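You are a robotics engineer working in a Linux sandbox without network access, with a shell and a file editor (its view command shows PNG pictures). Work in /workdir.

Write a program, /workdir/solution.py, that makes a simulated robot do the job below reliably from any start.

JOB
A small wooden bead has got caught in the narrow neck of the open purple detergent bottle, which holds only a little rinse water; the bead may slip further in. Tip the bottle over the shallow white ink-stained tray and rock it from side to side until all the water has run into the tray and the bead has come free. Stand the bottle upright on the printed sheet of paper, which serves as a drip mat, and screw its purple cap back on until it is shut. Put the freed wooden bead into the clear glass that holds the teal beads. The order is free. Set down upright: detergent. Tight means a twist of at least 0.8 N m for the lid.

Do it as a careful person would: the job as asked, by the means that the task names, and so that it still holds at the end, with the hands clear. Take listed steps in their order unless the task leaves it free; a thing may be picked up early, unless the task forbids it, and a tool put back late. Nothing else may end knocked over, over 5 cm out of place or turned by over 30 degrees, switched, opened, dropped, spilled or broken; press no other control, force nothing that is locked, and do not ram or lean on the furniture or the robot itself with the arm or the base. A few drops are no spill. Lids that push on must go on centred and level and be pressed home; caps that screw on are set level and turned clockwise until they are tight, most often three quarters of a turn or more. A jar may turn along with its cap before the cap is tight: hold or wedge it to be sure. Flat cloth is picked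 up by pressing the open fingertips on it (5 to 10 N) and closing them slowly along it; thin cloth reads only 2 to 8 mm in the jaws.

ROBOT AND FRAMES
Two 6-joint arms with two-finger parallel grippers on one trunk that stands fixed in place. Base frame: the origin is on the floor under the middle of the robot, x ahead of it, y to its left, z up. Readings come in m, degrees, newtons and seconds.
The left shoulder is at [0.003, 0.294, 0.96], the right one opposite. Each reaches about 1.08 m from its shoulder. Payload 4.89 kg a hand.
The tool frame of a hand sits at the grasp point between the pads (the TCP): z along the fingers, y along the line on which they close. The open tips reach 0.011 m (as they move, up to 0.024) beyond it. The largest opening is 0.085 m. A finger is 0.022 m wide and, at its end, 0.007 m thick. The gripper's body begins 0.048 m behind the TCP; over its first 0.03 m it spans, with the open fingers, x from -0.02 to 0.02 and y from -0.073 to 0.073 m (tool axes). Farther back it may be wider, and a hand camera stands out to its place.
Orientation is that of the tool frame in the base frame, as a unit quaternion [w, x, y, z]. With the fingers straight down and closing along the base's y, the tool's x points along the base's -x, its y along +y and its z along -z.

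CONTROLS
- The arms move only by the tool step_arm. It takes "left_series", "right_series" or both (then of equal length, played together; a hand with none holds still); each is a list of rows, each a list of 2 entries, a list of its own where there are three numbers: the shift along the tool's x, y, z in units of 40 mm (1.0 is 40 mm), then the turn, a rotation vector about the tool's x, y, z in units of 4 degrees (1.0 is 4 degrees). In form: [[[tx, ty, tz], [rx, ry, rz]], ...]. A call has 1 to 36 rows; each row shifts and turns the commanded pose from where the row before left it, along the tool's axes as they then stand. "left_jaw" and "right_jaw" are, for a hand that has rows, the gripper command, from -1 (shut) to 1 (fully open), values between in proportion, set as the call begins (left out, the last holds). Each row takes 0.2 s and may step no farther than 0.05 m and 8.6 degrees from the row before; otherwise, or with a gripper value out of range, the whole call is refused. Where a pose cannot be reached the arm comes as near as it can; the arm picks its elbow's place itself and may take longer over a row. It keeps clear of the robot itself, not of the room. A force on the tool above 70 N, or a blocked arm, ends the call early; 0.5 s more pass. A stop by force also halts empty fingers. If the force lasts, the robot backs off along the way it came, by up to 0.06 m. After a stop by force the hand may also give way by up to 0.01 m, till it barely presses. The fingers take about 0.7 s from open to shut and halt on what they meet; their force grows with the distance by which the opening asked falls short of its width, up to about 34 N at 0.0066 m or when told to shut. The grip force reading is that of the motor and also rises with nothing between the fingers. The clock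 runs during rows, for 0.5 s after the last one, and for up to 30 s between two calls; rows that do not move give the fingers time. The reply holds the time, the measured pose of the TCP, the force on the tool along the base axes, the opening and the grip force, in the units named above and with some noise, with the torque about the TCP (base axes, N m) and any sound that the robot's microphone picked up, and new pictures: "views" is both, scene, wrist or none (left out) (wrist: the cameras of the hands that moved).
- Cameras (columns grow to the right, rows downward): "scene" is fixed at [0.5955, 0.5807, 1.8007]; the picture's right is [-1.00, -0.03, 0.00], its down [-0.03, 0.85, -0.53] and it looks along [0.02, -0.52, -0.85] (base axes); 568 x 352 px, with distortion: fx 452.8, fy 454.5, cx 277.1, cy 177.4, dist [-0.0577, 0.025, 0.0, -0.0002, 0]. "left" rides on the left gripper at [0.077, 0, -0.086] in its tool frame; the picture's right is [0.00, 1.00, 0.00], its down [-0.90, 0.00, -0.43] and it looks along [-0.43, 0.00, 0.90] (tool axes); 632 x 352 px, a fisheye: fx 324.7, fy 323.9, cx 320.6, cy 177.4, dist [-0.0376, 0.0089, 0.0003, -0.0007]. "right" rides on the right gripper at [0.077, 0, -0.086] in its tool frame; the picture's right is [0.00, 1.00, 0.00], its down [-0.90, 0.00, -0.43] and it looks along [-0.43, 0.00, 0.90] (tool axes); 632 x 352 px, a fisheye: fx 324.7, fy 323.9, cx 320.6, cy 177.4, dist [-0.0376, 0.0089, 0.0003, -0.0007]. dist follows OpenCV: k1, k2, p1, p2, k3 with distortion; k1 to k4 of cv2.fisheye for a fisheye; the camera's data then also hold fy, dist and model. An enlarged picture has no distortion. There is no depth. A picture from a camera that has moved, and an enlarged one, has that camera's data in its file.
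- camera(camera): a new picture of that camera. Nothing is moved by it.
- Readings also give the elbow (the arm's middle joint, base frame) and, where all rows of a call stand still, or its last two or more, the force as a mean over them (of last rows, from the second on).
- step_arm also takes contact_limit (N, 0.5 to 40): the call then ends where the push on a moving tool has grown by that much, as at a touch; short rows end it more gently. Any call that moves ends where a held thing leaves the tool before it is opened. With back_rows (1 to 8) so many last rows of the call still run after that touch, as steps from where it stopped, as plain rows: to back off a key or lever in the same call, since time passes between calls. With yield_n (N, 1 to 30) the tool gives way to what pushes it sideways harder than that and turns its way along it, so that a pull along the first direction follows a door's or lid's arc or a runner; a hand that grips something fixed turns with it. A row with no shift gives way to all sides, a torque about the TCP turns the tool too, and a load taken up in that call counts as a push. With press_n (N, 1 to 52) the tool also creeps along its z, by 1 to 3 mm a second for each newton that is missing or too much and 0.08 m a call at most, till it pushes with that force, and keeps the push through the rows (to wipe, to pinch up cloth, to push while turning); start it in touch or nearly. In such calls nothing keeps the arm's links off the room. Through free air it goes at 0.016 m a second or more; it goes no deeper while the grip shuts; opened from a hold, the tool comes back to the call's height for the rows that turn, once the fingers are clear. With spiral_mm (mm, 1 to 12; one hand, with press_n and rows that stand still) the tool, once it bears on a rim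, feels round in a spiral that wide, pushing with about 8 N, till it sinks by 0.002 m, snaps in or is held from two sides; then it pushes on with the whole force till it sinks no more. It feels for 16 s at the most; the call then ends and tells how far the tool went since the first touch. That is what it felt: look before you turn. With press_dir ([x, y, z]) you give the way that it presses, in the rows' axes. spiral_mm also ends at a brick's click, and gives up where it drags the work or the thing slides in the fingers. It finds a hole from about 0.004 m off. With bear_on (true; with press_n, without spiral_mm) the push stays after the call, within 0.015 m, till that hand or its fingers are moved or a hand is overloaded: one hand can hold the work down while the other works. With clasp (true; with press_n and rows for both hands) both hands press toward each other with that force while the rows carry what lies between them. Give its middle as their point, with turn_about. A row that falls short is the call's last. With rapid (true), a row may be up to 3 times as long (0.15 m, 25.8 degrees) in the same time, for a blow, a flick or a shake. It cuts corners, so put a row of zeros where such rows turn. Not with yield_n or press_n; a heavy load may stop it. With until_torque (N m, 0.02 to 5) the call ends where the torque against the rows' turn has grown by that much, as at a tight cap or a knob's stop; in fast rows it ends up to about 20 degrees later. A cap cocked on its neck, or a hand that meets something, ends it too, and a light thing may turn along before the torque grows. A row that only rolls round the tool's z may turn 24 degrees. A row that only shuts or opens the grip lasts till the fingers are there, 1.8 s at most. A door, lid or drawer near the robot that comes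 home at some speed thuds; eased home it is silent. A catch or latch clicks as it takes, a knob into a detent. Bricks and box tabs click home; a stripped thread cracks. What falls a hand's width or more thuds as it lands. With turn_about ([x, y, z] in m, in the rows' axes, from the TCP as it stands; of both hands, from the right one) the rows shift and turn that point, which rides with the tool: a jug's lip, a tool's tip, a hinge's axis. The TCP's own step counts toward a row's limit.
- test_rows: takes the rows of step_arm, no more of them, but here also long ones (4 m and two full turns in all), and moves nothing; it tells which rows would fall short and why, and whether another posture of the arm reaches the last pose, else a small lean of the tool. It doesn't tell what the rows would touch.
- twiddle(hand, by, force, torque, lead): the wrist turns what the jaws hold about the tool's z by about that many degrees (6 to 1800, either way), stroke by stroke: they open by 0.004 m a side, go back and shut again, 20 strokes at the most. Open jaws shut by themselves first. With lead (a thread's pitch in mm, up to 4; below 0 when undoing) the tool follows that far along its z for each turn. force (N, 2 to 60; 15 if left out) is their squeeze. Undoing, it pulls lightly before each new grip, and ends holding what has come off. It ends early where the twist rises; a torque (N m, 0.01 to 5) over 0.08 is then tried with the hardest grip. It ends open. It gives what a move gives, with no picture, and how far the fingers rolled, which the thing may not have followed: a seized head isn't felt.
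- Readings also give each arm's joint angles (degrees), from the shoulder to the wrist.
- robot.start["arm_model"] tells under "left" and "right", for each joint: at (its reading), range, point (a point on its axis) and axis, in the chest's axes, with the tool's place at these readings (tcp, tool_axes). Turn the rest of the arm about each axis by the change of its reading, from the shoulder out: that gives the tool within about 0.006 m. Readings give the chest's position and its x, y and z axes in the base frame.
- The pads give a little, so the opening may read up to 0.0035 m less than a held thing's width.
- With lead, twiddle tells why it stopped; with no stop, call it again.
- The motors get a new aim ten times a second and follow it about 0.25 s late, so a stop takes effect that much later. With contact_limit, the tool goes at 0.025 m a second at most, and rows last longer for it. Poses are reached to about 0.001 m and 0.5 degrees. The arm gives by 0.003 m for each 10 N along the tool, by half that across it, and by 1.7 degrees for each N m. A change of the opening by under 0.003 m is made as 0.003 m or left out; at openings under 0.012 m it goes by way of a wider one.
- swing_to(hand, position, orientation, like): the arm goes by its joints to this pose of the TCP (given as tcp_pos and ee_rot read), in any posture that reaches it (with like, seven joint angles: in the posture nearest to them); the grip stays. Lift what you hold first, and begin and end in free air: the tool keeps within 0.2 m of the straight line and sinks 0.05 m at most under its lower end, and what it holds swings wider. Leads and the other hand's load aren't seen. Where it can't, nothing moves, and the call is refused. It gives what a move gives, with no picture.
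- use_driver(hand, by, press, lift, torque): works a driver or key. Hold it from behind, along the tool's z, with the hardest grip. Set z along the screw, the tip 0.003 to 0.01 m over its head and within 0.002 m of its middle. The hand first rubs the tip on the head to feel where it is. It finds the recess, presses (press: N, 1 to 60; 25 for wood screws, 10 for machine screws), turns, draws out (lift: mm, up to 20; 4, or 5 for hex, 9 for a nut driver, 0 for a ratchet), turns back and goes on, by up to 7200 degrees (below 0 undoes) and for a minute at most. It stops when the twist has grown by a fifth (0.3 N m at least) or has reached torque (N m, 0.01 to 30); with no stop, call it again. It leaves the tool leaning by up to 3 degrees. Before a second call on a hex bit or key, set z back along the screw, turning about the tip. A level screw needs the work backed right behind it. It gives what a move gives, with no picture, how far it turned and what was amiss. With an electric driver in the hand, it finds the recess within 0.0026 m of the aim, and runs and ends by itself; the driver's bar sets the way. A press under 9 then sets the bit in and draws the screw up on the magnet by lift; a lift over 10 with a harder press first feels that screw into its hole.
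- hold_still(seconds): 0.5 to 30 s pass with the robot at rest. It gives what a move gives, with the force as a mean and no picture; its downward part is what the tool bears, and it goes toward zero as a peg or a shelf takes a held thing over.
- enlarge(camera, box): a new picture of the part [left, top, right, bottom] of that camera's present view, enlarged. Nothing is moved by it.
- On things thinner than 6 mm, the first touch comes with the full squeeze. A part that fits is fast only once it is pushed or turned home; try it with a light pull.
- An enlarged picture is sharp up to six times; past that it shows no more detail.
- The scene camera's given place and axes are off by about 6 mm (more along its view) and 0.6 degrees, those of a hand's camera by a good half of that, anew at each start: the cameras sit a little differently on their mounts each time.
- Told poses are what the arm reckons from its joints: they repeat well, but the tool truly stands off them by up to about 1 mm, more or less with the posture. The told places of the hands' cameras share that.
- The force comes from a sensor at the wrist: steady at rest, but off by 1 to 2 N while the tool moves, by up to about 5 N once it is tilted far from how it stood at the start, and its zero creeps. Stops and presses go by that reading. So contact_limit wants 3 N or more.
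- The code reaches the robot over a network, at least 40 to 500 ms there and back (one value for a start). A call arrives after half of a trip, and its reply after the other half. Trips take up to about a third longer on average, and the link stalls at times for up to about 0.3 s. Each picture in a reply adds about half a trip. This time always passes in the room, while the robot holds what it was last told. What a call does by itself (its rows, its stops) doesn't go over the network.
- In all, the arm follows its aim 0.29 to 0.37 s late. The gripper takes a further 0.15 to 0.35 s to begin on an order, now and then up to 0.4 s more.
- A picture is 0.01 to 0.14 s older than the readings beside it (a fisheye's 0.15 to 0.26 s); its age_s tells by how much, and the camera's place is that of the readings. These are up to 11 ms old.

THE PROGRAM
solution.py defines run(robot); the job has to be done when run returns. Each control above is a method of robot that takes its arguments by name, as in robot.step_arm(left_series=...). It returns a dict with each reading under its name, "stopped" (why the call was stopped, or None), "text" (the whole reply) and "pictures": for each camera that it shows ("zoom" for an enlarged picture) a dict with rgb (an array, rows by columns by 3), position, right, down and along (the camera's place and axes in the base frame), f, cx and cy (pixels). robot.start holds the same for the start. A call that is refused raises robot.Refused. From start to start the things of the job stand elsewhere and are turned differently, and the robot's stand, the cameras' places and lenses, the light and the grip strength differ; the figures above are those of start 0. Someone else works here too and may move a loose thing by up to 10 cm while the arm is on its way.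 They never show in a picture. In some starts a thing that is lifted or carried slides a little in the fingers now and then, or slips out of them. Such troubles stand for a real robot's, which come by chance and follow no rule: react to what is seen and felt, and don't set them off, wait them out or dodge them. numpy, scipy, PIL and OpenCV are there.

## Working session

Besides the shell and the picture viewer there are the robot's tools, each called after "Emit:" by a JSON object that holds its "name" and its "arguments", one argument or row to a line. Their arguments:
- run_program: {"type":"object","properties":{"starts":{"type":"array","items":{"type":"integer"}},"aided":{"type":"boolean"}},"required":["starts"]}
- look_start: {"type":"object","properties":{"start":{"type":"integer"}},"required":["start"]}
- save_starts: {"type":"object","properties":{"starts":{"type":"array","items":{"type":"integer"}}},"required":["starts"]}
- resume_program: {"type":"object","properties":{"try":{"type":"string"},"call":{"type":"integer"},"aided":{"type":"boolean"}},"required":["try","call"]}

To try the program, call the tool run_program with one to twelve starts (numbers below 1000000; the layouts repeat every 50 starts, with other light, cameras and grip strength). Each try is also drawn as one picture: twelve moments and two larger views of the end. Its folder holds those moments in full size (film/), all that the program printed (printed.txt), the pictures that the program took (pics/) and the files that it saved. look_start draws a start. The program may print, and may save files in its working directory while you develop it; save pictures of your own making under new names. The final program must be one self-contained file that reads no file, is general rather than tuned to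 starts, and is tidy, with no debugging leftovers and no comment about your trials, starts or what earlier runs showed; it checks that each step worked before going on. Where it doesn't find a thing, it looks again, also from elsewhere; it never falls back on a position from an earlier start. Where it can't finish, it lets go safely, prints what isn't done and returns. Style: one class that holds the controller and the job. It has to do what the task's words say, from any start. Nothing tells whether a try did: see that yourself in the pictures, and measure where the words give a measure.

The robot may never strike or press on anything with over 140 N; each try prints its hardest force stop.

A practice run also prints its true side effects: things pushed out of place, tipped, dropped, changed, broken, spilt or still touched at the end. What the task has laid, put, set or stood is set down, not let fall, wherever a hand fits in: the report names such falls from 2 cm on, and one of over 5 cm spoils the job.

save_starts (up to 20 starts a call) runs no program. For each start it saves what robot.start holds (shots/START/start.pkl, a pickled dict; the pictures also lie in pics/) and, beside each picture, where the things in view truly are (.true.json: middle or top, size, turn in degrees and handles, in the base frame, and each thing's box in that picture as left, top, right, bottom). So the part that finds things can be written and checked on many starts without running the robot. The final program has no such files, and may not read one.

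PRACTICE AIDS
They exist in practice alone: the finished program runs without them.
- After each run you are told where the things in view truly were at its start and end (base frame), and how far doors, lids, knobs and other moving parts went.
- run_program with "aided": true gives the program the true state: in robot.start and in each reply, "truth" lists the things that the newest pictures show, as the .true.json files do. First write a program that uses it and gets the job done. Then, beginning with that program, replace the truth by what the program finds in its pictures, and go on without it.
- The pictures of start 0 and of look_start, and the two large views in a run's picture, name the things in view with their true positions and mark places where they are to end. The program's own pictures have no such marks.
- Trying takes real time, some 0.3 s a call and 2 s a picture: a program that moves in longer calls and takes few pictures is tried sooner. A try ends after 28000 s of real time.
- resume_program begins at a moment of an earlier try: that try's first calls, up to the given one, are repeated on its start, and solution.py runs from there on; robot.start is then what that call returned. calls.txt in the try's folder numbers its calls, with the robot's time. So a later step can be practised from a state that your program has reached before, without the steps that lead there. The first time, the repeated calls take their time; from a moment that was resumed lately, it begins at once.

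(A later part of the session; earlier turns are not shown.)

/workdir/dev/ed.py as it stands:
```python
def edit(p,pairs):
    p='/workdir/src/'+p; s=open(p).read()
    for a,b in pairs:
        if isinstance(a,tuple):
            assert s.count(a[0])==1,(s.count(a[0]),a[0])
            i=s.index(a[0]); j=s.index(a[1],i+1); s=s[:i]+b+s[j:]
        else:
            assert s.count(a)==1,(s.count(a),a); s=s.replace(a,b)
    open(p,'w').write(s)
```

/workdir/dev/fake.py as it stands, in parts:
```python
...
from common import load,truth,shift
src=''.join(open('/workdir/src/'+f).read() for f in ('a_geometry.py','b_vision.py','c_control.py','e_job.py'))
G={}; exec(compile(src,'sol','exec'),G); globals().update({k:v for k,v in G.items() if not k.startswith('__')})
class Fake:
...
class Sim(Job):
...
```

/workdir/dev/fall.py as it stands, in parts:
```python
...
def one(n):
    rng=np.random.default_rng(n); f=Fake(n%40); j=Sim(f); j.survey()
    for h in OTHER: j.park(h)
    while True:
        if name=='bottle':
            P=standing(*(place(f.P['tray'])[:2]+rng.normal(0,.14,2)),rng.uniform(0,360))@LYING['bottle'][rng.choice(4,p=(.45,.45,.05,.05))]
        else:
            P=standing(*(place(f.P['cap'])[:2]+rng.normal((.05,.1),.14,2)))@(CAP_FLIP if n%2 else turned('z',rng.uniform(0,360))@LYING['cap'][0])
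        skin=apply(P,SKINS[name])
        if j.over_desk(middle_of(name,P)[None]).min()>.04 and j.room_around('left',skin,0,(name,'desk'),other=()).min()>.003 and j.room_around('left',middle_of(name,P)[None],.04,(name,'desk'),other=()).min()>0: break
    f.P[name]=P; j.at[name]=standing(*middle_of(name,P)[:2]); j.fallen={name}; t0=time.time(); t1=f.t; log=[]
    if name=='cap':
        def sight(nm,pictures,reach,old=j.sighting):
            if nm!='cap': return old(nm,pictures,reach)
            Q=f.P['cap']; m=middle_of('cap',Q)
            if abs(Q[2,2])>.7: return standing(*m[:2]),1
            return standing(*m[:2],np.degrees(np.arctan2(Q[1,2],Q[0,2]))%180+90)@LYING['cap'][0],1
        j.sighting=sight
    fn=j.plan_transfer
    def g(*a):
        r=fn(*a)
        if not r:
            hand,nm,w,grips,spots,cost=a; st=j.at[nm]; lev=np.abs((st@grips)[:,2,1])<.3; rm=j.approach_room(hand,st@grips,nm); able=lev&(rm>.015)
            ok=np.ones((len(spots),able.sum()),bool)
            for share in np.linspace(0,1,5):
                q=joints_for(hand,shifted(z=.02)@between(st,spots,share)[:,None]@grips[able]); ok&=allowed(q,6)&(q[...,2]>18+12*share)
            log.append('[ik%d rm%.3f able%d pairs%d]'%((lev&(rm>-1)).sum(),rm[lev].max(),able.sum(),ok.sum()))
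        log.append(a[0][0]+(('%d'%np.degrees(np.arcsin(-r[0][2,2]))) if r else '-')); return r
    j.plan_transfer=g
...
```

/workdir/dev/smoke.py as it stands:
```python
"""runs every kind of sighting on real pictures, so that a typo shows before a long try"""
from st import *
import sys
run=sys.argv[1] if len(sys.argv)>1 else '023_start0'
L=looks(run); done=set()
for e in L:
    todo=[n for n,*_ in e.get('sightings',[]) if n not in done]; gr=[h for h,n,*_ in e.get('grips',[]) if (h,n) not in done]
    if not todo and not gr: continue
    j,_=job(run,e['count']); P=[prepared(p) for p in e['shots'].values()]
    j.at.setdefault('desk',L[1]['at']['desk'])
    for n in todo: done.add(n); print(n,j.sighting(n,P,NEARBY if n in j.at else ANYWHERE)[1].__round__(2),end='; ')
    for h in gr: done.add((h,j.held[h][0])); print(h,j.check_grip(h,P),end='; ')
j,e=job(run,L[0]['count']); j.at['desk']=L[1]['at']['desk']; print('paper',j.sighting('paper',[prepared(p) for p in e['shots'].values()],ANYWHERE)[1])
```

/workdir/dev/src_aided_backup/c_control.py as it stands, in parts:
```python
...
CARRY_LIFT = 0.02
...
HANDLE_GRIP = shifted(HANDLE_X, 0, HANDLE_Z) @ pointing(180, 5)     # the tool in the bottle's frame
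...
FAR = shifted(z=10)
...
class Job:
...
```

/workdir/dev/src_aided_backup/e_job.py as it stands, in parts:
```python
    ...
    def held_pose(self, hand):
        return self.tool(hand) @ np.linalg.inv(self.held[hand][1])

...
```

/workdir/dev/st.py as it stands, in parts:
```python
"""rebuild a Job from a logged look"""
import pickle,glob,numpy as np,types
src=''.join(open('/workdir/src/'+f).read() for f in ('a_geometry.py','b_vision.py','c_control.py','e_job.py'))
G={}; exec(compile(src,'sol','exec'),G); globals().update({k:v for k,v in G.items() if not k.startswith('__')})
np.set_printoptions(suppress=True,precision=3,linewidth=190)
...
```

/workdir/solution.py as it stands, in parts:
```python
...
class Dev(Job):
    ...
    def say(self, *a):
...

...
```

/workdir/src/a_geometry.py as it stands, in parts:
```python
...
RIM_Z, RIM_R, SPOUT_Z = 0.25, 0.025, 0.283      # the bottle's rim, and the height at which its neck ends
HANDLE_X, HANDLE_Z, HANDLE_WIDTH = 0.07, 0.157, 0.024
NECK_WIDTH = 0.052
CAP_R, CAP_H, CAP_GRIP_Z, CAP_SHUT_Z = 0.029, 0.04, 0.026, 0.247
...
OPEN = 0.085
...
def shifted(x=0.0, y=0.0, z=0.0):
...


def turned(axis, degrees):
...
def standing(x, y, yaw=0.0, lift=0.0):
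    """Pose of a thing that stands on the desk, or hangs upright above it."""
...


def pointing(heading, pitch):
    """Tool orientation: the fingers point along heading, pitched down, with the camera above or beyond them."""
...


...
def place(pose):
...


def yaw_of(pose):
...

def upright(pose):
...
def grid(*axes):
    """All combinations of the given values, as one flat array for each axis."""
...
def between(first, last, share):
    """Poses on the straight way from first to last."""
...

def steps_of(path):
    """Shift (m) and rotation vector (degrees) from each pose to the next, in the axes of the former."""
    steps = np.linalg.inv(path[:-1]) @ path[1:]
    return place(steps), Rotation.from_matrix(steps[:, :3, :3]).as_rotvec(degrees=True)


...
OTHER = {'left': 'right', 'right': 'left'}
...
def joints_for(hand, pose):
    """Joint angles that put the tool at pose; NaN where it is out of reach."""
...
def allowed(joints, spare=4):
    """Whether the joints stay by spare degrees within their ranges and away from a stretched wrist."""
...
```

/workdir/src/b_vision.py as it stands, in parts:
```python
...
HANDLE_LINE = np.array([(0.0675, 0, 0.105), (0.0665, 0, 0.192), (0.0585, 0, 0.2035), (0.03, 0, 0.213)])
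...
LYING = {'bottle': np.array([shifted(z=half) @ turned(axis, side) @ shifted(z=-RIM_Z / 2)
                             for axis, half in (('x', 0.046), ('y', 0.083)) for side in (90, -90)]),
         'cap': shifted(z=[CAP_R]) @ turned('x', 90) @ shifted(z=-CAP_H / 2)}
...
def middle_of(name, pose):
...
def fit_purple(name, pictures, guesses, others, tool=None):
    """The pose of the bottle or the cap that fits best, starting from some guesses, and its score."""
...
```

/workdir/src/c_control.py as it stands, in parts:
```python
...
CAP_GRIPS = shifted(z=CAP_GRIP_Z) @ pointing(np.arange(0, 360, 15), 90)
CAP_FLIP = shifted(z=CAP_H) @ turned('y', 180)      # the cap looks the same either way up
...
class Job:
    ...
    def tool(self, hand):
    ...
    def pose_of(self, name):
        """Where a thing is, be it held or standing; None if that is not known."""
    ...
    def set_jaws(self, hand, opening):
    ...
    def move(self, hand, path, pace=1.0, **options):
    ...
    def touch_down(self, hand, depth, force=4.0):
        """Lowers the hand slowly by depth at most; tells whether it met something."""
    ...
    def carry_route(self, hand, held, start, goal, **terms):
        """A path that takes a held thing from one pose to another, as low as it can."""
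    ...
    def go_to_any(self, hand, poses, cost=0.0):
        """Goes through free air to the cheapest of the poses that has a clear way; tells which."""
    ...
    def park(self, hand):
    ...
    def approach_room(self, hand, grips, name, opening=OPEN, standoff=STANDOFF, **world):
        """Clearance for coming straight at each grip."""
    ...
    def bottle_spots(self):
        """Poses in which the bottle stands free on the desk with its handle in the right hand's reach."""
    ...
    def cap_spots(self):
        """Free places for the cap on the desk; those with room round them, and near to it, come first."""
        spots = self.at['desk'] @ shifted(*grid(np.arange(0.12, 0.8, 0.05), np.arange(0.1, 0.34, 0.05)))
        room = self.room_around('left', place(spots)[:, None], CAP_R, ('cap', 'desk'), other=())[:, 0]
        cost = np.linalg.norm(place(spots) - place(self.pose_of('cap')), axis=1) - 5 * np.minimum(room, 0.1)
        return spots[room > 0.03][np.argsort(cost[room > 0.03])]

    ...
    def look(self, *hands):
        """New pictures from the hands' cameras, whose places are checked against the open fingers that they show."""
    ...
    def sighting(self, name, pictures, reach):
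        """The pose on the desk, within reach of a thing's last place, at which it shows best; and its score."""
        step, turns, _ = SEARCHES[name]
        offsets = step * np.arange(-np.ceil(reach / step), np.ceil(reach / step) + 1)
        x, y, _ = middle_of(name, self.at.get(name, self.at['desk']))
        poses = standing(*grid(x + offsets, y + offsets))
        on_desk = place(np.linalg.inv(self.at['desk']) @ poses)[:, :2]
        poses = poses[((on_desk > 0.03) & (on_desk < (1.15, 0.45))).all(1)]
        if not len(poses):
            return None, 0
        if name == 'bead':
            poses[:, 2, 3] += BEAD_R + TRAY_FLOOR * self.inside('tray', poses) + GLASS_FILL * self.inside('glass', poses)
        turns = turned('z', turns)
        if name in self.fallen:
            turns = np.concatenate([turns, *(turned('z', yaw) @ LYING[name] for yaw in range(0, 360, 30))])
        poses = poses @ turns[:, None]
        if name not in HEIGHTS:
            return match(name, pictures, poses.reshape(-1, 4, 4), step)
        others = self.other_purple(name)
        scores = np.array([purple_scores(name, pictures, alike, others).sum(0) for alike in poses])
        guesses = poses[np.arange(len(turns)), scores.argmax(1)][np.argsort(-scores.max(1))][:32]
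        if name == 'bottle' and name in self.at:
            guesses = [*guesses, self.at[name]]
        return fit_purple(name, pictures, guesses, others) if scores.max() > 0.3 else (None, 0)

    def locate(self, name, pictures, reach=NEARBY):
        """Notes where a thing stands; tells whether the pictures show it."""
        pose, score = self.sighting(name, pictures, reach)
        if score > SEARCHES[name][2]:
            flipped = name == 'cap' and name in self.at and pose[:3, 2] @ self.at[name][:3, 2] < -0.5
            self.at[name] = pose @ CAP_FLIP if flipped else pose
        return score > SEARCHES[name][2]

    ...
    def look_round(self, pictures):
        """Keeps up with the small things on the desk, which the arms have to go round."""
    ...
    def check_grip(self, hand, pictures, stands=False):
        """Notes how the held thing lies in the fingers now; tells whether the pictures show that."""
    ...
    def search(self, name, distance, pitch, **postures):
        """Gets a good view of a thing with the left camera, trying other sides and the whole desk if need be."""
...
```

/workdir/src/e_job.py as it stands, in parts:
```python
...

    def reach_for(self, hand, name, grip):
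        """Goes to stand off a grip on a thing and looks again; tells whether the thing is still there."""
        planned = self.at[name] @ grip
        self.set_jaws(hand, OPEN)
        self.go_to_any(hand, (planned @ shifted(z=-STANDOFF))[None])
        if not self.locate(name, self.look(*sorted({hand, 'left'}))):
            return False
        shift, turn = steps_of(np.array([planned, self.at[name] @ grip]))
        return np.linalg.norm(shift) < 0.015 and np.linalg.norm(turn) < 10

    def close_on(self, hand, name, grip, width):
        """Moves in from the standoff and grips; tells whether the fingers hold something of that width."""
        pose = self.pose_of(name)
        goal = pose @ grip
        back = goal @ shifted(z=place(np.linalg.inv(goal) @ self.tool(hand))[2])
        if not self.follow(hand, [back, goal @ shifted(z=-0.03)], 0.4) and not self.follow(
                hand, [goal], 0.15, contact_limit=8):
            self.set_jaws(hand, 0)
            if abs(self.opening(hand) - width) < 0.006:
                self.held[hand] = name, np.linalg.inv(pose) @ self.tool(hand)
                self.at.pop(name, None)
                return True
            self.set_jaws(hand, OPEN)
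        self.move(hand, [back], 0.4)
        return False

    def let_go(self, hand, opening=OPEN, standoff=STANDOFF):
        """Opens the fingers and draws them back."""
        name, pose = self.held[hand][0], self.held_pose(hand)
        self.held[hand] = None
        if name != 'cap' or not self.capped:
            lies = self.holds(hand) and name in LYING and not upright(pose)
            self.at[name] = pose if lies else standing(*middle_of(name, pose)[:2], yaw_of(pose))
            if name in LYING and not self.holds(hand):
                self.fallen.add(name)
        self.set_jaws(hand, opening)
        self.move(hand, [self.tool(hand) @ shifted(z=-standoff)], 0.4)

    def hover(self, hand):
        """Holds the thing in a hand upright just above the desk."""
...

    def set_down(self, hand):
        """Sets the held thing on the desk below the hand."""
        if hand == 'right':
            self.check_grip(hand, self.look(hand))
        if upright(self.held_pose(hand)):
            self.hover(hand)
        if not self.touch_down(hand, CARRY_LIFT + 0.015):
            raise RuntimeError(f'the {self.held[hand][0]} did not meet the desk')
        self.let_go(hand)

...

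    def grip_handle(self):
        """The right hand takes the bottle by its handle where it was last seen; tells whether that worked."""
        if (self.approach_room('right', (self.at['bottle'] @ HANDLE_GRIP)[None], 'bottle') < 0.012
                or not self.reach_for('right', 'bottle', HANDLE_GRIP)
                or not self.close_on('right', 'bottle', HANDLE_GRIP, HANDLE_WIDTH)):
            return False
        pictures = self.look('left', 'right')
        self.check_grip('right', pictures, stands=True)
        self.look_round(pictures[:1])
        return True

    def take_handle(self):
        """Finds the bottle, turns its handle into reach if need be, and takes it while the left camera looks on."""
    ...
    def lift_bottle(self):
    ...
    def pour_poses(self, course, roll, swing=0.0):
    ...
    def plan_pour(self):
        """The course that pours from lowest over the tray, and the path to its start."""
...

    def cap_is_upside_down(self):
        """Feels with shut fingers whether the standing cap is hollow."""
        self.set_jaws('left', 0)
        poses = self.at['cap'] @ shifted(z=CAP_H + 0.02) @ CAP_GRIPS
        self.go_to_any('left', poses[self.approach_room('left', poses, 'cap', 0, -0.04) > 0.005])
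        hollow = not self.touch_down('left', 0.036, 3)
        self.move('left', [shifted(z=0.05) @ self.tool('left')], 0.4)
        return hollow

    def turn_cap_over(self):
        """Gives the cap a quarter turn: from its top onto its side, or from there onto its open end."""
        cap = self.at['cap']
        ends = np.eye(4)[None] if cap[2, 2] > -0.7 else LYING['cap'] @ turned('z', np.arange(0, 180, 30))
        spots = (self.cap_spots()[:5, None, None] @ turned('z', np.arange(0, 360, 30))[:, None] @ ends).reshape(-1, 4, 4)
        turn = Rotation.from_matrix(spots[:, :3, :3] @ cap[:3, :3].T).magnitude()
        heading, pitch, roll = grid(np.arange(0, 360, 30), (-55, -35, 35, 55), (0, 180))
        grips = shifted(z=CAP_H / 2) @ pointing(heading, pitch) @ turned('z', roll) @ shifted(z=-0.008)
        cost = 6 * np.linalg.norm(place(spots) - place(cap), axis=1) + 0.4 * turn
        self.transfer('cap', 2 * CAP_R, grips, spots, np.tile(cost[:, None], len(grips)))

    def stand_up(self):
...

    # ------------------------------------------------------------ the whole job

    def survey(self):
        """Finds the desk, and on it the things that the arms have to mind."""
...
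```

```bash
cd /workdir/dev; python3 - <<'EOF'
from ed import edit
edit('e_job.py',[
("""    def reach_for(self, hand, name, grip):""","""    def reach_for(self, hand, name, grip, opening=OPEN):"""),
("""        self.set_jaws(hand, OPEN)
        self.go_to_any(hand, (planned""","""        self.set_jaws(hand, opening)
        self.go_to_any(hand, (planned"""),
("""        pose = self.pose_of(name)
        goal = pose @ grip
""","""        pose, opening = self.pose_of(name), min(self.opening(hand), OPEN)
        goal = pose @ grip
"""),
("""                return True
            self.set_jaws(hand, OPEN)
""","""                return True
            self.set_jaws(hand, opening)
"""),
(("    def set_down(","    def grip_handle("),'''    def set_down(self, hand, opening=OPEN):
        """Sets the held thing on the desk below the hand."""
        if hand == 'right' and abs(self.opening(hand) - HANDLE_WIDTH) < 0.006:
            self.check_grip(hand, self.look(hand))
        if upright(self.held_pose(hand)):
            self.hover(hand)
        if not self.touch_down(hand, CARRY_LIFT + 0.015):
            raise RuntimeError(f'the {self.held[hand][0]} did not meet the desk')
        self.let_go(hand, opening)

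    def plan_transfer(self, hand, name, spots, costs, width, opening, grips, grip_costs):
        """The cheapest grip and spot with which a hand can move a thing; None if there are none."""
        def room_at(poses, **world):
            fingers = self.room(hand, poses, (name,), opening, (), **world)
            return np.where(fingers > 0.002, self.approach_room(hand, poses, name, opening, **world), -1)

        start, lifted = self.at[name], shifted(z=CARRY_LIFT)
        room = room_at(start @ grips)
        grips, cost = grips[room > 0], costs[:, None] + (grip_costs + 150 * np.maximum(0.025 - room, 0))[room > 0]
        for share in np.linspace(0, 1, 5):
            joints = joints_for(hand, lifted @ between(start, spots, share)[:, None] @ grips)
            cost[~(allowed(joints, 6) & (joints[..., 2] > 18 + 12 * share))] = np.inf
        spot, grip = np.unravel_index(np.argsort(cost, axis=None)[:min(np.isfinite(cost).sum(), 4000)], cost.shape)
        able = room_at(spots[spot] @ grips[grip], things={name: FAR}) > 0.012
        for spot, grip in list(zip(spots[spot[able]], grips[grip[able]]))[:60]:
            if (room_at((spot @ grip)[None], things={name: spot}) > 0.005
                    and self.carry_route(hand, (name, grip), lifted @ start, lifted @ spot, opening=width) is not None):
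                return grip, spot
        return None

    def transfer(self, name, spots, costs, *holds):
        """Picks a thing up and sets it down on one of the spots, by whichever hand and way of holding it can."""
        if self.held['left']:
            raise RuntimeError(f'no hand is free for the {name}')
        for hand in ('left', 'right'):
            self.park(OTHER[hand])
            for width, opening, grips, grip_costs in holds:
                plan = self.plan_transfer(hand, name, spots, costs, width, opening, grips, grip_costs)
                if plan is None:
                    continue
                grip, spot = plan
                if self.reach_for(hand, name, grip, opening) and self.close_on(hand, name, grip, width):
                    self.move(hand, [shifted(z=CARRY_LIFT) @ self.tool(hand)], 0.15)
                    path = self.carry_route(hand, self.held[hand], self.held_pose(hand), shifted(z=CARRY_LIFT) @ spot)
                    if path is not None:
                        self.move(hand, path, 0.5)
                    self.set_down(hand, opening)
                return self.park('right')
        raise RuntimeError(f'no way to move the {name}')

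    # ------------------------------------------------------------ handling the bottle

    def turn_bottle(self):
        """Stands the bottle with its handle toward the right hand; it is held by the neck, else aslant by the handle."""
        bottle = self.at['bottle']
        spots, room = self.bottle_spots()
        costs = (6 * np.linalg.norm(place(spots) - place(bottle), axis=1) + turn_between(bottle, spots) / 150
                 + np.abs(joints_for('right', spots @ HANDLE_GRIP)[:, 4] + 90) / 100 + 40 * np.maximum(0.05 - room, 0))
        heading, pitch, roll = grid(np.arange(0, 360, 15), (0, 18, 35, 55, 70), (0, 180))
        grips = shifted(z=RIM_Z + 0.008) @ pointing(heading, pitch) @ turned('z', roll) @ shifted(z=-0.003)
        neck = 2 * CAP_R if self.capped else NECK_WIDTH, OPEN, grips, np.abs(pitch - 55) / 30
        heading, pitch, roll = grid((125, 138, 180, 222, 235), (5, 25), (0, 180))
        grips = shifted(HANDLE_LINE[1, 0], 0, HANDLE_Z) @ pointing(heading, pitch) @ turned('z', roll) @ shifted(z=-0.003)
        self.transfer('bottle', spots, costs, neck, (HANDLE_WIDTH, 0.046, grips, pitch / 30))

'''),
("""        turn = Rotation.from_matrix(spots[:, :3, :3] @ cap[:3, :3].T).magnitude()
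        heading, pitch, roll = grid(np.arange(0, 360, 30), (-55""","""        heading, pitch, roll = grid(np.arange(0, 360, 30), (-55"""),
("""        cost = 6 * np.linalg.norm(place(spots) - place(cap), axis=1) + 0.4 * turn
        self.transfer('cap', 2 * CAP_R, grips, spots, np.tile(cost[:, None], len(grips)))
""","""        costs = 6 * np.linalg.norm(place(spots) - place(cap), axis=1) + turn_between(cap, spots) / 150
        self.transfer('cap', spots, costs, (2 * CAP_R, OPEN, grips, 0))
"""),
])
edit('a_geometry.py',[("def steps_of(",'''def turn_between(first, last):
    return np.degrees(Rotation.from_matrix(first[:3, :3].T @ last[..., :3, :3]).magnitude())


def steps_of(''')])
s=open('fall.py').read()
a=s.index("        if not r:\n"); b=s.index("        log.append(a[0][0]")
s=s[:a]+s[b:]
s=s.replace("log.append(a[0][0]+","log.append(a[0][0]+('H' if a[4]<.03 else '')+")
open('fall.py','w').write(s)
EOF
export OMP_NUM_THREADS=1 OPENBLAS_NUM_THREADS=1; python3 fall.py bottle 60 | sed "s/'no way to move the bottle', //; s/'l-', 'lH-', 'r-', 'rH-'//"
cat > /tmp/d.py <<'EOF'
import sys; sys.argv=['x','cap']; sys.path.insert(0,'/workdir/dev')
import fall
from fall import *
old=Job.cap_is_upside_down
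def g(s):
    r=old(s); print('probe',r,s.robot.P['cap'][:3,2].round(2),s.at['cap'][:3,2].round(2)); return r
Job.cap_is_upside_down=g
o2=Job.let_go
def h(s,*a,**k):
    o2(s,*a,**k); print('letgo',s.robot.P['cap'][:3,2].round(2),s.at['cap'][:3,2].round(2))
Job.let_go=h
print(one(9))
EOF
python3 /tmp/d.py
```

```text
(1, [], 'a0.28 b0.33 dir124 up0', 1, 11)
(3, [], 'a0.93 b0.31 dir63 up0', 0, 14)
(4, [], 'a0.79 b0.18 dir45 up1', 0, 14)
(13, [], 'a0.87 b0.00 dir-113 up0', 1, 16)
(15, [], 'a0.61 b0.31 dir44 up0', 1, 10)
(26, [], 'a0.89 b0.32 dir20 up0', 0, 16)
(44, [], 'a0.63 b0.30 dir11 up1', 1, 11)
(58, [], 'a0.74 b0.25 dir44 up0', 0, 14)
52 of 60 cpu 16 l55 l55 l55 l55 l55 l55 l35 l17 l35 l0 l35 l35 l0 l35 l17 l17 l55 l17 l35 l55 l17 l55 l55 l0 l35 l0 l55 l35 l55 l35,l35,l35,l35 l17 l55 l55 l0 l55 l0 l35 l17 l0 l35 l0 l35 l55 l55,l55 l55 l35 l55 l0 l17 l55 l35 l17
probe True [ 0.  0. -1.] [0. 0. 1.]
letgo [-0.71 -0.71 -0.  ] [-0.71 -0.71  0.  ]
letgo [-0.  0. -1.] [0. 0. 1.]
probe True [-0.  0. -1.] [0. 0. 1.]
letgo [-0.71 -0.71 -0.  ] [-0.71 -0.71  0.  ]
letgo [-0. -0. -1.] [0. 0. 1.]
probe True [-0. -0. -1.] [0. 0. 1.]
letgo [-0.26  0.97  0.  ] [-0.26  0.97  0.  ]
letgo [-0.  0.  1.] [0. 0. 1.]
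probe False [-0.  0.  1.] [0. 0. 1.]
(9, 'ok', ['l-55', 'l35', 'l-55', 'l35', 'l-55', 'l35'], 'a0.38 b0.12 dir44 up0', 8, 283)
```

```bash
cd /workdir/dev; python3 - <<'EOF'
from ed import edit
edit('c_control.py',[
("""            flipped = name == 'cap' and name in self.at and pose[:3, 2] @ self.at[name][:3, 2] < -0.5
            self.at[name] = pose @ CAP_FLIP if flipped else pose
""","""            self.at[name] = pose
"""),
("""        return fit_purple(name, pictures, guesses, others) if scores.max() > 0.3 else (None, 0)
""","""        if scores.max() < 0.3:
            return None, 0
        pose, score = fit_purple(name, pictures, guesses, others)
        flipped = name == 'cap' and name in self.at and pose[:3, 2] @ self.at[name][:3, 2] < -0.5
        return pose @ CAP_FLIP if flipped else pose, score
""")])
s=open('fall.py').read()
s=s.replace("""            if abs(Q[2,2])>.7: return standing(*m[:2]),1
            return standing(*m[:2],np.degrees(np.arctan2(Q[1,2],Q[0,2]))%180+90)@LYING['cap'][0],1
""","""            p=standing(*m[:2]) if abs(Q[2,2])>.7 else standing(*m[:2],np.degrees(np.arctan2(Q[1,2],Q[0,2]))%180+90)@LYING['cap'][0]
            return (p@CAP_FLIP if 'cap' in j.at and p[:3,2]@j.at['cap'][:3,2]<-.5 else p),1
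""")
s=s.replace("""    while True:
        if name=='bottle':
""","""    if len(sys.argv)>3:
        j.take_handle(); j.lift_bottle(); course,_=j.plan_pour(); H=j.pour_poses(course,[90.])[0]@np.linalg.inv(j.held['right'][1]); j.set_down('right'); j.park('right'); j.park('left')
    for tries in range(9999):
        if len(sys.argv)>3:
            P=standing(*(middle_of('bottle',H)[:2]+rng.normal(0,.035+tries/2000,2)),yaw_of(H)+rng.normal(0,20))@LYING['bottle'][0 if H[2,1]>0 else 1]
        elif name=='bottle':
""")
open('fall.py','w').write(s)
EOF
export OMP_NUM_THREADS=1 OPENBLAS_NUM_THREADS=1; python3 fall.py bottle 80 pour | sed "s/'no way to move the bottle', //; s/'l-', 'lH-', 'r-', 'rH-'//";  python3 fall.py cap 40 | sed "s/'no way to move the cap', //"
```

```text
80 of 80 cpu 9 l55 l55 l35 l17 l35 l55 l17 l35 l55 l35 l35 l55 l-,lH24 l35 l17 l35 l35 l35 l55 l35 l35 l-,lH24 l55 l55 l35 l17 l55 l35,l35 l55 l55 l35 l55 l17 l35 l-,lH24 l-,lH24 l55 l17 l35 l35 l35 l55 l35 l35 l35 l55 l17 l0 l35 l35 l55 l55 l55 l35 l35 l55 l17 l35 l35 l35 l55 l35 l55 l55 l35 l0 l35 l-,lH5 l35 l17 l35 l55 l35 l35 l35 l35 l35 l17 l55 l35
(0, ['l-', 'r-'], 'a0.51 b0.18 dir-30 up0', 0, 11)
(1, 'the left arm has no clear way', [], 'a0.44 b0.29 dir44 up0', 0, 6)
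(2, ['l-', 'r-'], 'a0.06 b0.11 dir-142 up0', 0, 6)
(3, 'the left arm has no clear way', [], 'a0.94 b0.13 dir44 up0', 0, 9)
(4, ['l-', 'r-'], 'a0.71 b0.08 dir90 up0', 0, 14)
(6, ['l-', 'r-'], 'a0.52 b0.25 dir-52 up0', 0, 11)
(7, ['l-55', 'l-', 'r-'], 'a0.45 b0.21 dir44 up0', 1, 63)
(8, ['l-', 'r-'], 'a0.30 b0.17 dir-6 up0', 0, 11)
(10, 'the left arm has no clear way', ['l35'], 'a0.53 b0.18 dir3 up0', 0, 54)
(13, 'the left arm has no clear way', [], 'a0.97 b0.05 dir44 up0', 0, 9)
(14, ['l-', 'r-'], 'a0.65 b0.15 dir-152 up0', 0, 13)
(15, ['l-55', 'l-', 'r-'], 'a0.57 b0.16 dir44 up0', 1, 63)
(16, ['l-', 'r-'], 'a0.57 b0.19 dir21 up0', 0, 13)
(17, ['l-55', 'l-', 'r-'], 'a0.56 b0.32 dir44 up0', 1, 62)
(20, ['l-', 'r-'], 'a0.33 b0.26 dir-1 up0', 0, 8)
(21, 'the left arm has no clear way', [], 'a0.37 b0.36 dir44 up0', 0, 5)
(23, ['l-55', 'l-', 'r-'], 'a0.52 b0.25 dir44 up0', 1, 65)
(25, ['l-55', 'l-', 'r-'], 'a0.52 b0.21 dir44 up0', 1, 63)
(26, ['l-', 'r-'], 'a0.50 b0.14 dir154 up0', 0, 11)
(27, 'the left arm has no clear way', [], 'a0.69 b0.16 dir44 up0', 0, 7)
(30, ['l-', 'r-'], 'a0.49 b0.13 dir-92 up0', 0, 10)
(31, ['l-55', 'l-', 'r-'], 'a0.42 b0.16 dir44 up0', 1, 58)
(32, ['l-', 'r-'], 'a0.50 b0.34 dir90 up0', 0, 13)
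(33, 'the left arm has no clear way', [], 'a0.54 b0.24 dir44 up0', 0, 9)
(34, ['l-', 'r-'], 'a0.47 b0.29 dir-121 up0', 0, 10)
(38, ['l-', 'r-'], 'a0.61 b0.33 dir-69 up0', 0, 16)
14 of 40 cpu 2 l-55,l35 l-55,l35 l-55,l35 l35,l-55,l35 l35 l-55,l35 l35,l-55,l35 l35 l35,l-55,l35 l-55,l35 l-55,l35 l35,l-55,l35 l-55,l35 l-55,l35
```

```bash
cd /workdir/dev; cat > /tmp/d.py <<'EOF'
import sys; sys.path.insert(0,'/workdir/dev')
from fake import *
f=Fake(0); j=Sim(f); j.survey(); j.park('left'); j.park('right')
for k in ('bottle','tray','glass'): j.at[k]=FAR
heading, pitch, roll = grid(np.arange(0, 360, 30), (-55,-45, -35, 35,45, 55), (0, 180))
grips = shifted(z=CAP_H / 2) @ pointing(heading, pitch) @ turned('z', roll) @ shifted(z=-0.008)
for a,b in ((.2,.15),(.35,.15),(.5,.15),(.35,.28)):
    out=[]
    for d in range(-180,180,30):
        j.at['cap']=j.at['desk']@shifted(a,b)@turned('z',d+90)@LYING['cap'][0]
        spots=(j.cap_spots()[:5,None]@turned('z',np.arange(0,360,30))).reshape(-1,4,4)
        r=j.plan_transfer('left','cap',spots,turn_between(j.at['cap'],spots)/150,.058,OPEN,grips,0)
        S=j.at['cap']@grips; rm=np.where(j.room('left',S,('cap',),OPEN,())>.002,j.approach_room('left',S,'cap'),-1)
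        out.append('%d:%s(%d)'%(d,'-' if r is None else '%d'%np.degrees(np.arcsin(-r[0][2,2])),(rm[pitch>0]>0).sum()))
    print(a,b,' '.join(out))
EOF
python3 /tmp/d.py
```

```text
0.2 0.15 -180:35(5) -150:35(2) -120:35(5) -90:35(5) -60:35(5) -30:35(5) 0:45(5) 30:55(3) 60:35(5) 90:35(5) 120:35(5) 150:35(5)
0.35 0.15 -180:55(5) -150:35(2) -120:35(5) -90:35(5) -60:35(5) -30:35(2) 0:-(0) 30:-(0) 60:35(2) 90:35(5) 120:35(5) 150:55(5)
0.5 0.15 -180:55(5) -150:35(2) -120:35(5) -90:35(5) -60:-(0) -30:-(0) 0:-(0) 30:-(0) 60:-(0) 90:-(0) 120:45(5) 150:35(5)
0.35 0.28 -180:55(5) -150:35(2) -120:35(5) -90:35(5) -60:35(5) -30:35(2) 0:-(0) 30:-(0) 60:-(0) 90:-(0) 120:35(3) 150:55(5)
```

```bash
cd /workdir/dev; python3 - <<'EOF'
from ed import edit
edit('e_job.py',[(("    def cap_is_upside_down(","    # ------------------------------------------------------------ the whole job"),'''    def cap_stands(self):
        """Whether the cap stands in easy reach on its open end; shut fingers feel whether its top is hollow."""
        poses = self.at['cap'] @ shifted(z=CAP_H + 0.02) @ CAP_GRIPS
        poses = poses[self.approach_room('left', poses, 'cap', OPEN, -CAP_H - 0.02) > 0.012]
        if not upright(self.at['cap']) or not len(poses):
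            return False
        self.set_jaws('left', 0)
        self.go_to_any('left', poses)
        if not self.touch_down('left', 0.036, 3):
            self.at['cap'] = self.at['cap'] @ CAP_FLIP
        self.move('left', [shifted(z=0.05) @ self.tool('left')], 0.4)
        return upright(self.at['cap'])

    def turn_cap_over(self):
        """Stands the cap on its open end, or, where that is too far a turn, lays it with its top toward the robot."""
        ends = np.array([np.eye(4), *(LYING['cap'] @ turned('z', np.arange(0, 180, 30)))])
        spots = (self.cap_spots()[:4, None, None] @ turned('z', np.arange(0, 360, 30))[:, None] @ ends).reshape(-1, 4, 4)
        costs = turn_between(self.at['cap'], spots) / 150 + np.where(upright(spots), 0, 6 + 3 * spots[:, 0, 2])
        heading, pitch, roll = grid(np.arange(0, 360, 30), (-55, -35, 0, 35, 55), (0, 180))
        grips = shifted(z=CAP_H / 2) @ pointing(heading, pitch) @ turned('z', roll) @ shifted(z=-0.008)
        self.transfer('cap', spots, costs, (2 * CAP_R, OPEN, grips, 0))

    def stand_up(self):
        """Finds what has fallen, and stands it upright again."""
        for name in sorted(self.fallen):
            for _ in range(8):
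                self.look_round(self.search(name, 0.36, 75))
                if self.cap_stands() if name == 'cap' else upright(self.at[name]):
                    self.fallen.remove(name)
                    break
                self.turn_cap_over() if name == 'cap' else self.turn_bottle()
            else:
                raise RuntimeError(f'could not stand the {name} up')

''')])
edit('c_control.py',[("np.arange(0.12, 0.8, 0.05), np.arange(0.1, 0.34, 0.05)","np.arange(0.12, 0.5, 0.04), np.arange(0.1, 0.3, 0.04)")])
EOF
export OMP_NUM_THREADS=1 OPENBLAS_NUM_THREADS=1;  python3 fall.py cap 60 | sed "s/'no way to move the cap', //"
```

```text
(0, ['l-', 'r-'], 'a0.51 b0.18 dir-30 up0', 0, 11)
(3, ['l-', 'r-'], 'a0.94 b0.13 dir44 up0', 0, 16)
(5, 'could not stand the cap up', ['l-55', 'l-35', 'l0', 'l-35', 'l0', 'l-35', 'l0', 'l-35'], 'a0.42 b0.19 dir44 up0', 5, 275)
(6, 'could not stand the cap up', ['l35', 'l35', 'l-55', 'l0', 'l0', 'l0', 'l0', 'l0'], 'a0.52 b0.25 dir-52 up0', 5, 267)
(13, ['l-', 'r-'], 'a0.97 b0.05 dir44 up0', 0, 16)
(14, ['l-', 'r-'], 'a0.65 b0.15 dir-152 up0', 0, 13)
(26, ['l-', 'r-'], 'a0.50 b0.14 dir154 up0', 0, 11)
(30, 'could not stand the cap up', ['l-35', 'l-35', 'l-35', 'l-35', 'l-35', 'l-35', 'l-35', 'l-35'], 'a0.49 b0.13 dir-92 up0', 5, 239)
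(38, ['l-', 'r-'], 'a0.61 b0.33 dir-69 up0', 0, 16)
(40, ['l-', 'r-'], 'a0.66 b0.15 dir-72 up0', 0, 14)
(43, 'could not stand the cap up', ['l-55', 'l0', 'l-35', 'l0', 'l-35', 'l0', 'l-35', 'l0'], 'a0.19 b0.08 dir44 up0', 5, 241)
(45, 'could not stand the cap up', ['l-55', 'l-35', 'l0', 'l-35', 'l0', 'l-35', 'l0', 'l-35'], 'a0.50 b0.07 dir44 up0', 5, 276)
(46, ['l-', 'r-'], 'a0.50 b0.26 dir-126 up0', 0, 16)
(48, ['l-', 'r-'], 'a0.61 b0.33 dir-94 up0', 0, 13)
(50, ['l-', 'r-'], 'a0.18 b0.20 dir-172 up0', 0, 13)
(56, 'could not stand the cap up', ['l35', 'l-55', 'l-35', 'l0', 'l0', 'l-35', 'l0', 'l0'], 'a0.37 b0.12 dir-51 up0', 6, 257)
(58, ['l-', 'r-'], 'a0.54 b0.26 dir144 up0', 0, 10)
(59, 'could not stand the cap up', ['l-35', 'l-35', 'l-35', 'l-55', 'l-55', 'l-55', 'l-55', 'l-55'], 'a0.22 b0.24 dir44 up0', 3, 253)
42 of 60 cpu 8 l55,l55,l-55,l35 l-35,l0,l35 l-,r-55,l35 l-35,l35 l-35,l35,l-55,l35 l-55,l35 l35,l-55,l35 l-55,l35 l35,l-35,l55 l55,l-55,l35 l35,l-55,l35 l-55,l35 l35 l-55,l35 l0,l35,l-35,l55 l55,l-55,l35 l35,l-55,l35 l-55,l35 l35 l-35,l55 l55,l-55,l35 l35,l-55,l35 l-55,l35 l-55,l35 l-35,l35 l55,l-55,l35 l0,l35,l-55,l35 l-55,l35 l35,l-55,l35 l55,l-55,l35 l-55,l35 l55,l55,l55,l-55,l35 l-35,l35,l-55,l35 l-35,l35,l-55,l35 l-55,l35 l55,l-55,l35 l-35,l35 l35 l-55,l35 l35,l-55,l35 l-55,l35 l-35,l35
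```

```bash
cd /workdir/dev; sed -i 's/self.cap_spots()\[:4, None, None\]/self.cap_spots()[:16, None, None]/' ../src/e_job.py; export OMP_NUM_THREADS=1 OPENBLAS_NUM_THREADS=1;  python3 fall.py cap 60 | sed "s/'no way to move the cap', //" | cut -c1-200; cat ../src/dev.sh; cat ../runs/030_start35/calls.txt | sed -n '58,70p' | cut -c1-100; cat ../runs/030_start39/calls.txt | sed -n '62,72p' | cut -c1-100
```

```text
(0, ['l-', 'r-'], 'a0.51 b0.18 dir-30 up0', 0, 11)
(3, ['l-', 'r-'], 'a0.94 b0.13 dir44 up0', 0, 16)
(13, ['l-', 'r-'], 'a0.97 b0.05 dir44 up0', 0, 16)
(14, ['l-', 'r-'], 'a0.65 b0.15 dir-152 up0', 0, 13)
(19, 'could not stand the cap up', ['l-55', 'l-35', 'l-55', 'l-55', 'l-55', 'l-55', 'l-55', 'l-55'], 'a0.58 b0.16 dir44 up0', 9, 253)
(20, 'could not stand the cap up', ['l0', 'l-35', 'l0', 'l0', 'l0', 'l0', 'l0', 'l0'], 'a0.33 b0.26 dir-1 up0', 9, 247)
(26, ['l-', 'r-'], 'a0.50 b0.14 dir154 up0', 0, 11)
(38, ['l-', 'r-'], 'a0.61 b0.33 dir-69 up0', 0, 16)
(40, ['l-', 'r-'], 'a0.66 b0.15 dir-72 up0', 0, 14)
(41, 'could not stand the cap up', ['l55', 'l55', 'l55', 'l-35', 'l-35', 'l0', 'l0', 'l35'], 'a0.61 b0.07 dir44 up0', 9, 316)
(46, ['l-', 'r-'], 'a0.50 b0.26 dir-126 up0', 0, 16)
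(48, ['l-', 'r-'], 'a0.61 b0.33 dir-94 up0', 0, 13)
(50, ['l-', 'r-'], 'a0.18 b0.20 dir-172 up0', 0, 13)
(58, ['l-', 'r-'], 'a0.54 b0.26 dir144 up0', 0, 10)
46 of 60 cpu 19 l55,l-35,l0,l0,l35 l0,l0,l0,l35 l-,r-55,l35 l-55,l35 l35,l35,l-55,l35 l-55,l35 l-35,l35,l-55,l-35,l35 l-55,l35 l35,l-55,l35 l-55,l35 l35,l-55,l35 l55,l-55,l35 l35,l-55,l35 l-55,l35 l35
cd /workdir/src; cat a_geometry.py b_vision.py c_control.py e_job.py z_dev.py > ../solution.py
58 150.7 s step_arm
59 155.6 s step_arm
60 160.4 s step_arm
61 164.1 s step_arm
62 166.9 s step_arm
63 169.2 s step_arm
64 174.2 s step_arm
65 180.2 s step_arm
66 184.0 s step_arm
67 184.3 s camera
68 192.0 s step_arm
69 192.3 s camera
70 197.3 s step_arm
62 163.8 s step_arm
63 169.0 s step_arm
64 172.4 s step_arm
65 175.1 s step_arm
66 177.3 s step_arm
67 182.3 s step_arm
68 188.9 s step_arm
69 192.7 s step_arm
70 192.8 s camera
71 197.1 s step_arm
72 197.2 s camera
```

```bash
cd /workdir/dev; cat > x_fall.py <<'EOF'


class X(Dev):
    def survey(self):
        self.fallen = {'bottle'}; self.emptied = True
        super().survey(); self.stand_up()
        self.say('stood', self.true['bottle'])


def run(robot):
    X(robot).run()
EOF
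export OMP_NUM_THREADS=1 OPENBLAS_NUM_THREADS=1; python3 smoke.py; sh ../src/dev.sh; cat x_fall.py >> ../solution.py; python3 -c "import ast;ast.parse(open('/workdir/solution.py').read())"; sed -n '44,50p' ../runs/024_start39/calls.txt; sed -n '62,68p' ../runs/023_start16/calls.txt
```

```text
bottle 0.74; cap 0.83; tray 0.55; glass 0.67; right True; bead 0.91; left True; paper 0.6292279
44 115.2 s step_arm
45 117.4 s step_arm
46 122.6 s step_arm
47 128.7 s step_arm
48 132.5 s step_arm
49 132.6 s camera
50 139.0 s step_arm
62 174.3 s step_arm
63 177.1 s step_arm
64 179.5 s step_arm
65 183.1 s step_arm
66 188.7 s step_arm
67 192.8 s step_arm
68 193.2 s camera
```

Emit:
{"name": "resume_program", "arguments": {
  "try": "030_start35",
  "call": 65,
  "aided": true
}}

```text
start 35: the program ran to its end; ended at 455 s after 102 calls; force stops 0; side effects: none; picture: runs/031_start35/film.png
truly, at the start (base frame, m): laundry detergent middle [0.89, -0.104, 0.881], turned -58.0 degrees; mixing tray middle [0.728, 0.278, 0.748], turned 135.0 degrees; paper sheet middle [1.047, -0.247, 0.74], its own corners [[0.87, -0.258, 0.74], [1.012, -0.421, 0.74], [1.223, -0.237, 0.74], [1.081, -0.074, 0.74]], 100% lying open; wooden bead middle [0.885, -0.095, 0.99], turned -148.0 degrees; bead jar middle [0.528, 0.26, 0.786], turned -93.0 degrees
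truly, at the end (base frame, m): laundry detergent middle [1.035, -0.252, 0.882], turned -138.0 degrees; mixing tray middle [0.726, 0.279, 0.748], turned 135.0 degrees; paper sheet middle [1.047, -0.247, 0.74], its own corners [[0.871, -0.257, 0.74], [1.013, -0.42, 0.74], [1.223, -0.237, 0.74], [1.082, -0.074, 0.74]], 100% lying open; wooden bead middle [0.51, 0.274, 0.767], turned 122.0 degrees; bead jar middle [0.528, 0.26, 0.786], turned -93.0 degrees; cassette tape middle [0.332, 0.573, 0.765], turned -33.0 degrees
```

View /workdir/runs/031_start35/film.png

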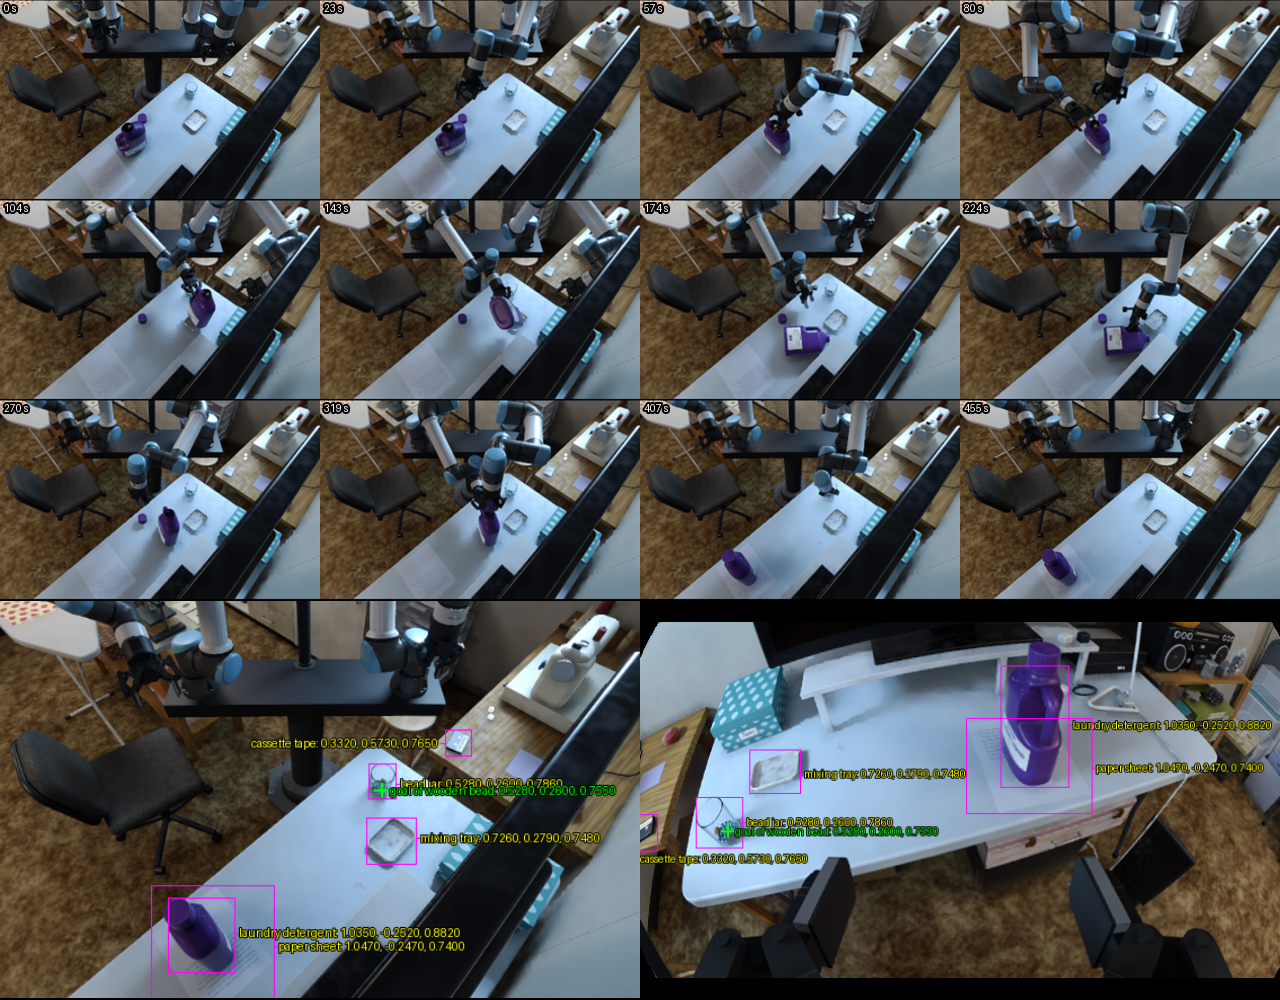

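```bash
cd /workdir; cat runs/031_start35/dev.txt runs/031_start35/printed.txt | cut -c1-220
```

```text
[24 256s] stood {'name': 'laundry detergent', 'centre': [0.814, 0.096, 0.881], 'size': [0.165, 0.092, 0.283], 'yaw': -164.0, 'tilt': 0, 'foot_top_z': [0.74, 1.023], 'handles': [[0.75, 0.077, 0.903]]}
[50 320s] GRIP left cap kept [ 1. -1. -0.]
[53 333s] TEXT cap_bottle/seat_cap ['stopped in row 10 (left hand): it sank and bears again, or is held from two sides; the commanded pose is now the measured one']
[60 346s] tight True -98 1.0 0.2471 spirals 1
[61 349s] TEXT cap_bottle/let_go/set_jaws ["left hand out of reach, approached as far as the arm can: row 1 (row 1: the arm can't take that pose from this posture; short by 0"]
[71 383s] MOVED bottle right [-3.  5. -3.] tilt 4 and_on_paper/carry_to_paper/carry_to_any
[91 426s] pinch True [ 37. -38.] over 4.9 w 0.0179 pitch 90
[100 447s] clear_hands
```

Emit:
{"name": "resume_program", "arguments": {
  "try": "030_start39",
  "call": 68,
  "aided": true
}}

```text
start 39: the program ran to its end; ended at 442 s after 102 calls; force stops 0; side effects: none; picture: runs/032_start39/film.png
truly, at the start (base frame, m): laundry detergent middle [0.933, 0.059, 0.881], turned 26.0 degrees; mixing tray middle [0.759, 0.247, 0.748], turned 158.0 degrees; paper sheet middle [1.011, -0.212, 0.74], its own corners [[0.835, -0.222, 0.74], [0.977, -0.385, 0.74], [1.187, -0.202, 0.74], [1.046, -0.039, 0.74]], 100% lying open; wooden bead middle [0.924, 0.055, 0.99], turned -64.0 degrees; bead jar middle [0.517, 0.268, 0.786], turned 137.0 degrees
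truly, at the end (base frame, m): laundry detergent middle [0.995, -0.219, 0.882], turned -140.0 degrees; mixing tray middle [0.762, 0.241, 0.748], turned 160.0 degrees; paper sheet middle [1.011, -0.212, 0.74], its own corners [[0.835, -0.223, 0.74], [0.976, -0.385, 0.74], [1.187, -0.202, 0.74], [1.045, -0.039, 0.74]], 100% lying open; wooden bead middle [0.508, 0.255, 0.767], turned 96.0 degrees; bead jar middle [0.516, 0.267, 0.786], turned 136.0 degrees
```

Emit:
{"name": "resume_program", "arguments": {
  "try": "023_start16",
  "call": 66,
  "aided": true
}}

```text
start 16: the program ran to its end; ended at 666 s after 159 calls; force stops 0; side effects: detergent/cap on the floor; inky palette was pushed out of place; picture: runs/033_start16/film.png
truly, at the start (base frame, m): laundry detergent middle [0.804, -0.118, 0.881], turned 110.0 degrees; mixing tray middle [0.728, 0.14, 0.748], turned 127.0 degrees; paper sheet middle [1.011, -0.212, 0.74], its own corners [[0.835, -0.222, 0.74], [0.977, -0.385, 0.74], [1.187, -0.202, 0.74], [1.046, -0.039, 0.74]], 100% lying open; wooden bead middle [0.807, -0.127, 0.99], turned 20.0 degrees; bead jar middle [0.646, 0.333, 0.786], turned 20.0 degrees
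truly, at the end (base frame, m): laundry detergent middle [0.493, 0.241, 0.881], turned -134.0 degrees; mixing tray middle [0.692, 0.224, 0.748], turned 106.0 degrees; paper sheet middle [1.011, -0.212, 0.74], its own corners [[0.835, -0.222, 0.74], [0.977, -0.385, 0.74], [1.187, -0.202, 0.74], [1.046, -0.039, 0.74]], 100% lying open; wooden bead middle [0.646, 0.267, 0.753], turned 38.0 degrees; bead jar middle [0.646, 0.333, 0.786], turned 20.0 degrees
Trouble in screwing the cap on: the cap is nowhere to be seen.
Trouble in screwing the cap on: the cap is nowhere to be seen.
Trouble in screwing the cap on: the cap is nowhere to be seen.
Trouble in screwing the cap on: the cap is nowhere to be seen.
Trouble in screwing the cap on: the cap is nowhere to be seen.
Not done: screwing the cap on; standing the bottle on the paper; putting the bead into the glass; taking the hands away.
```

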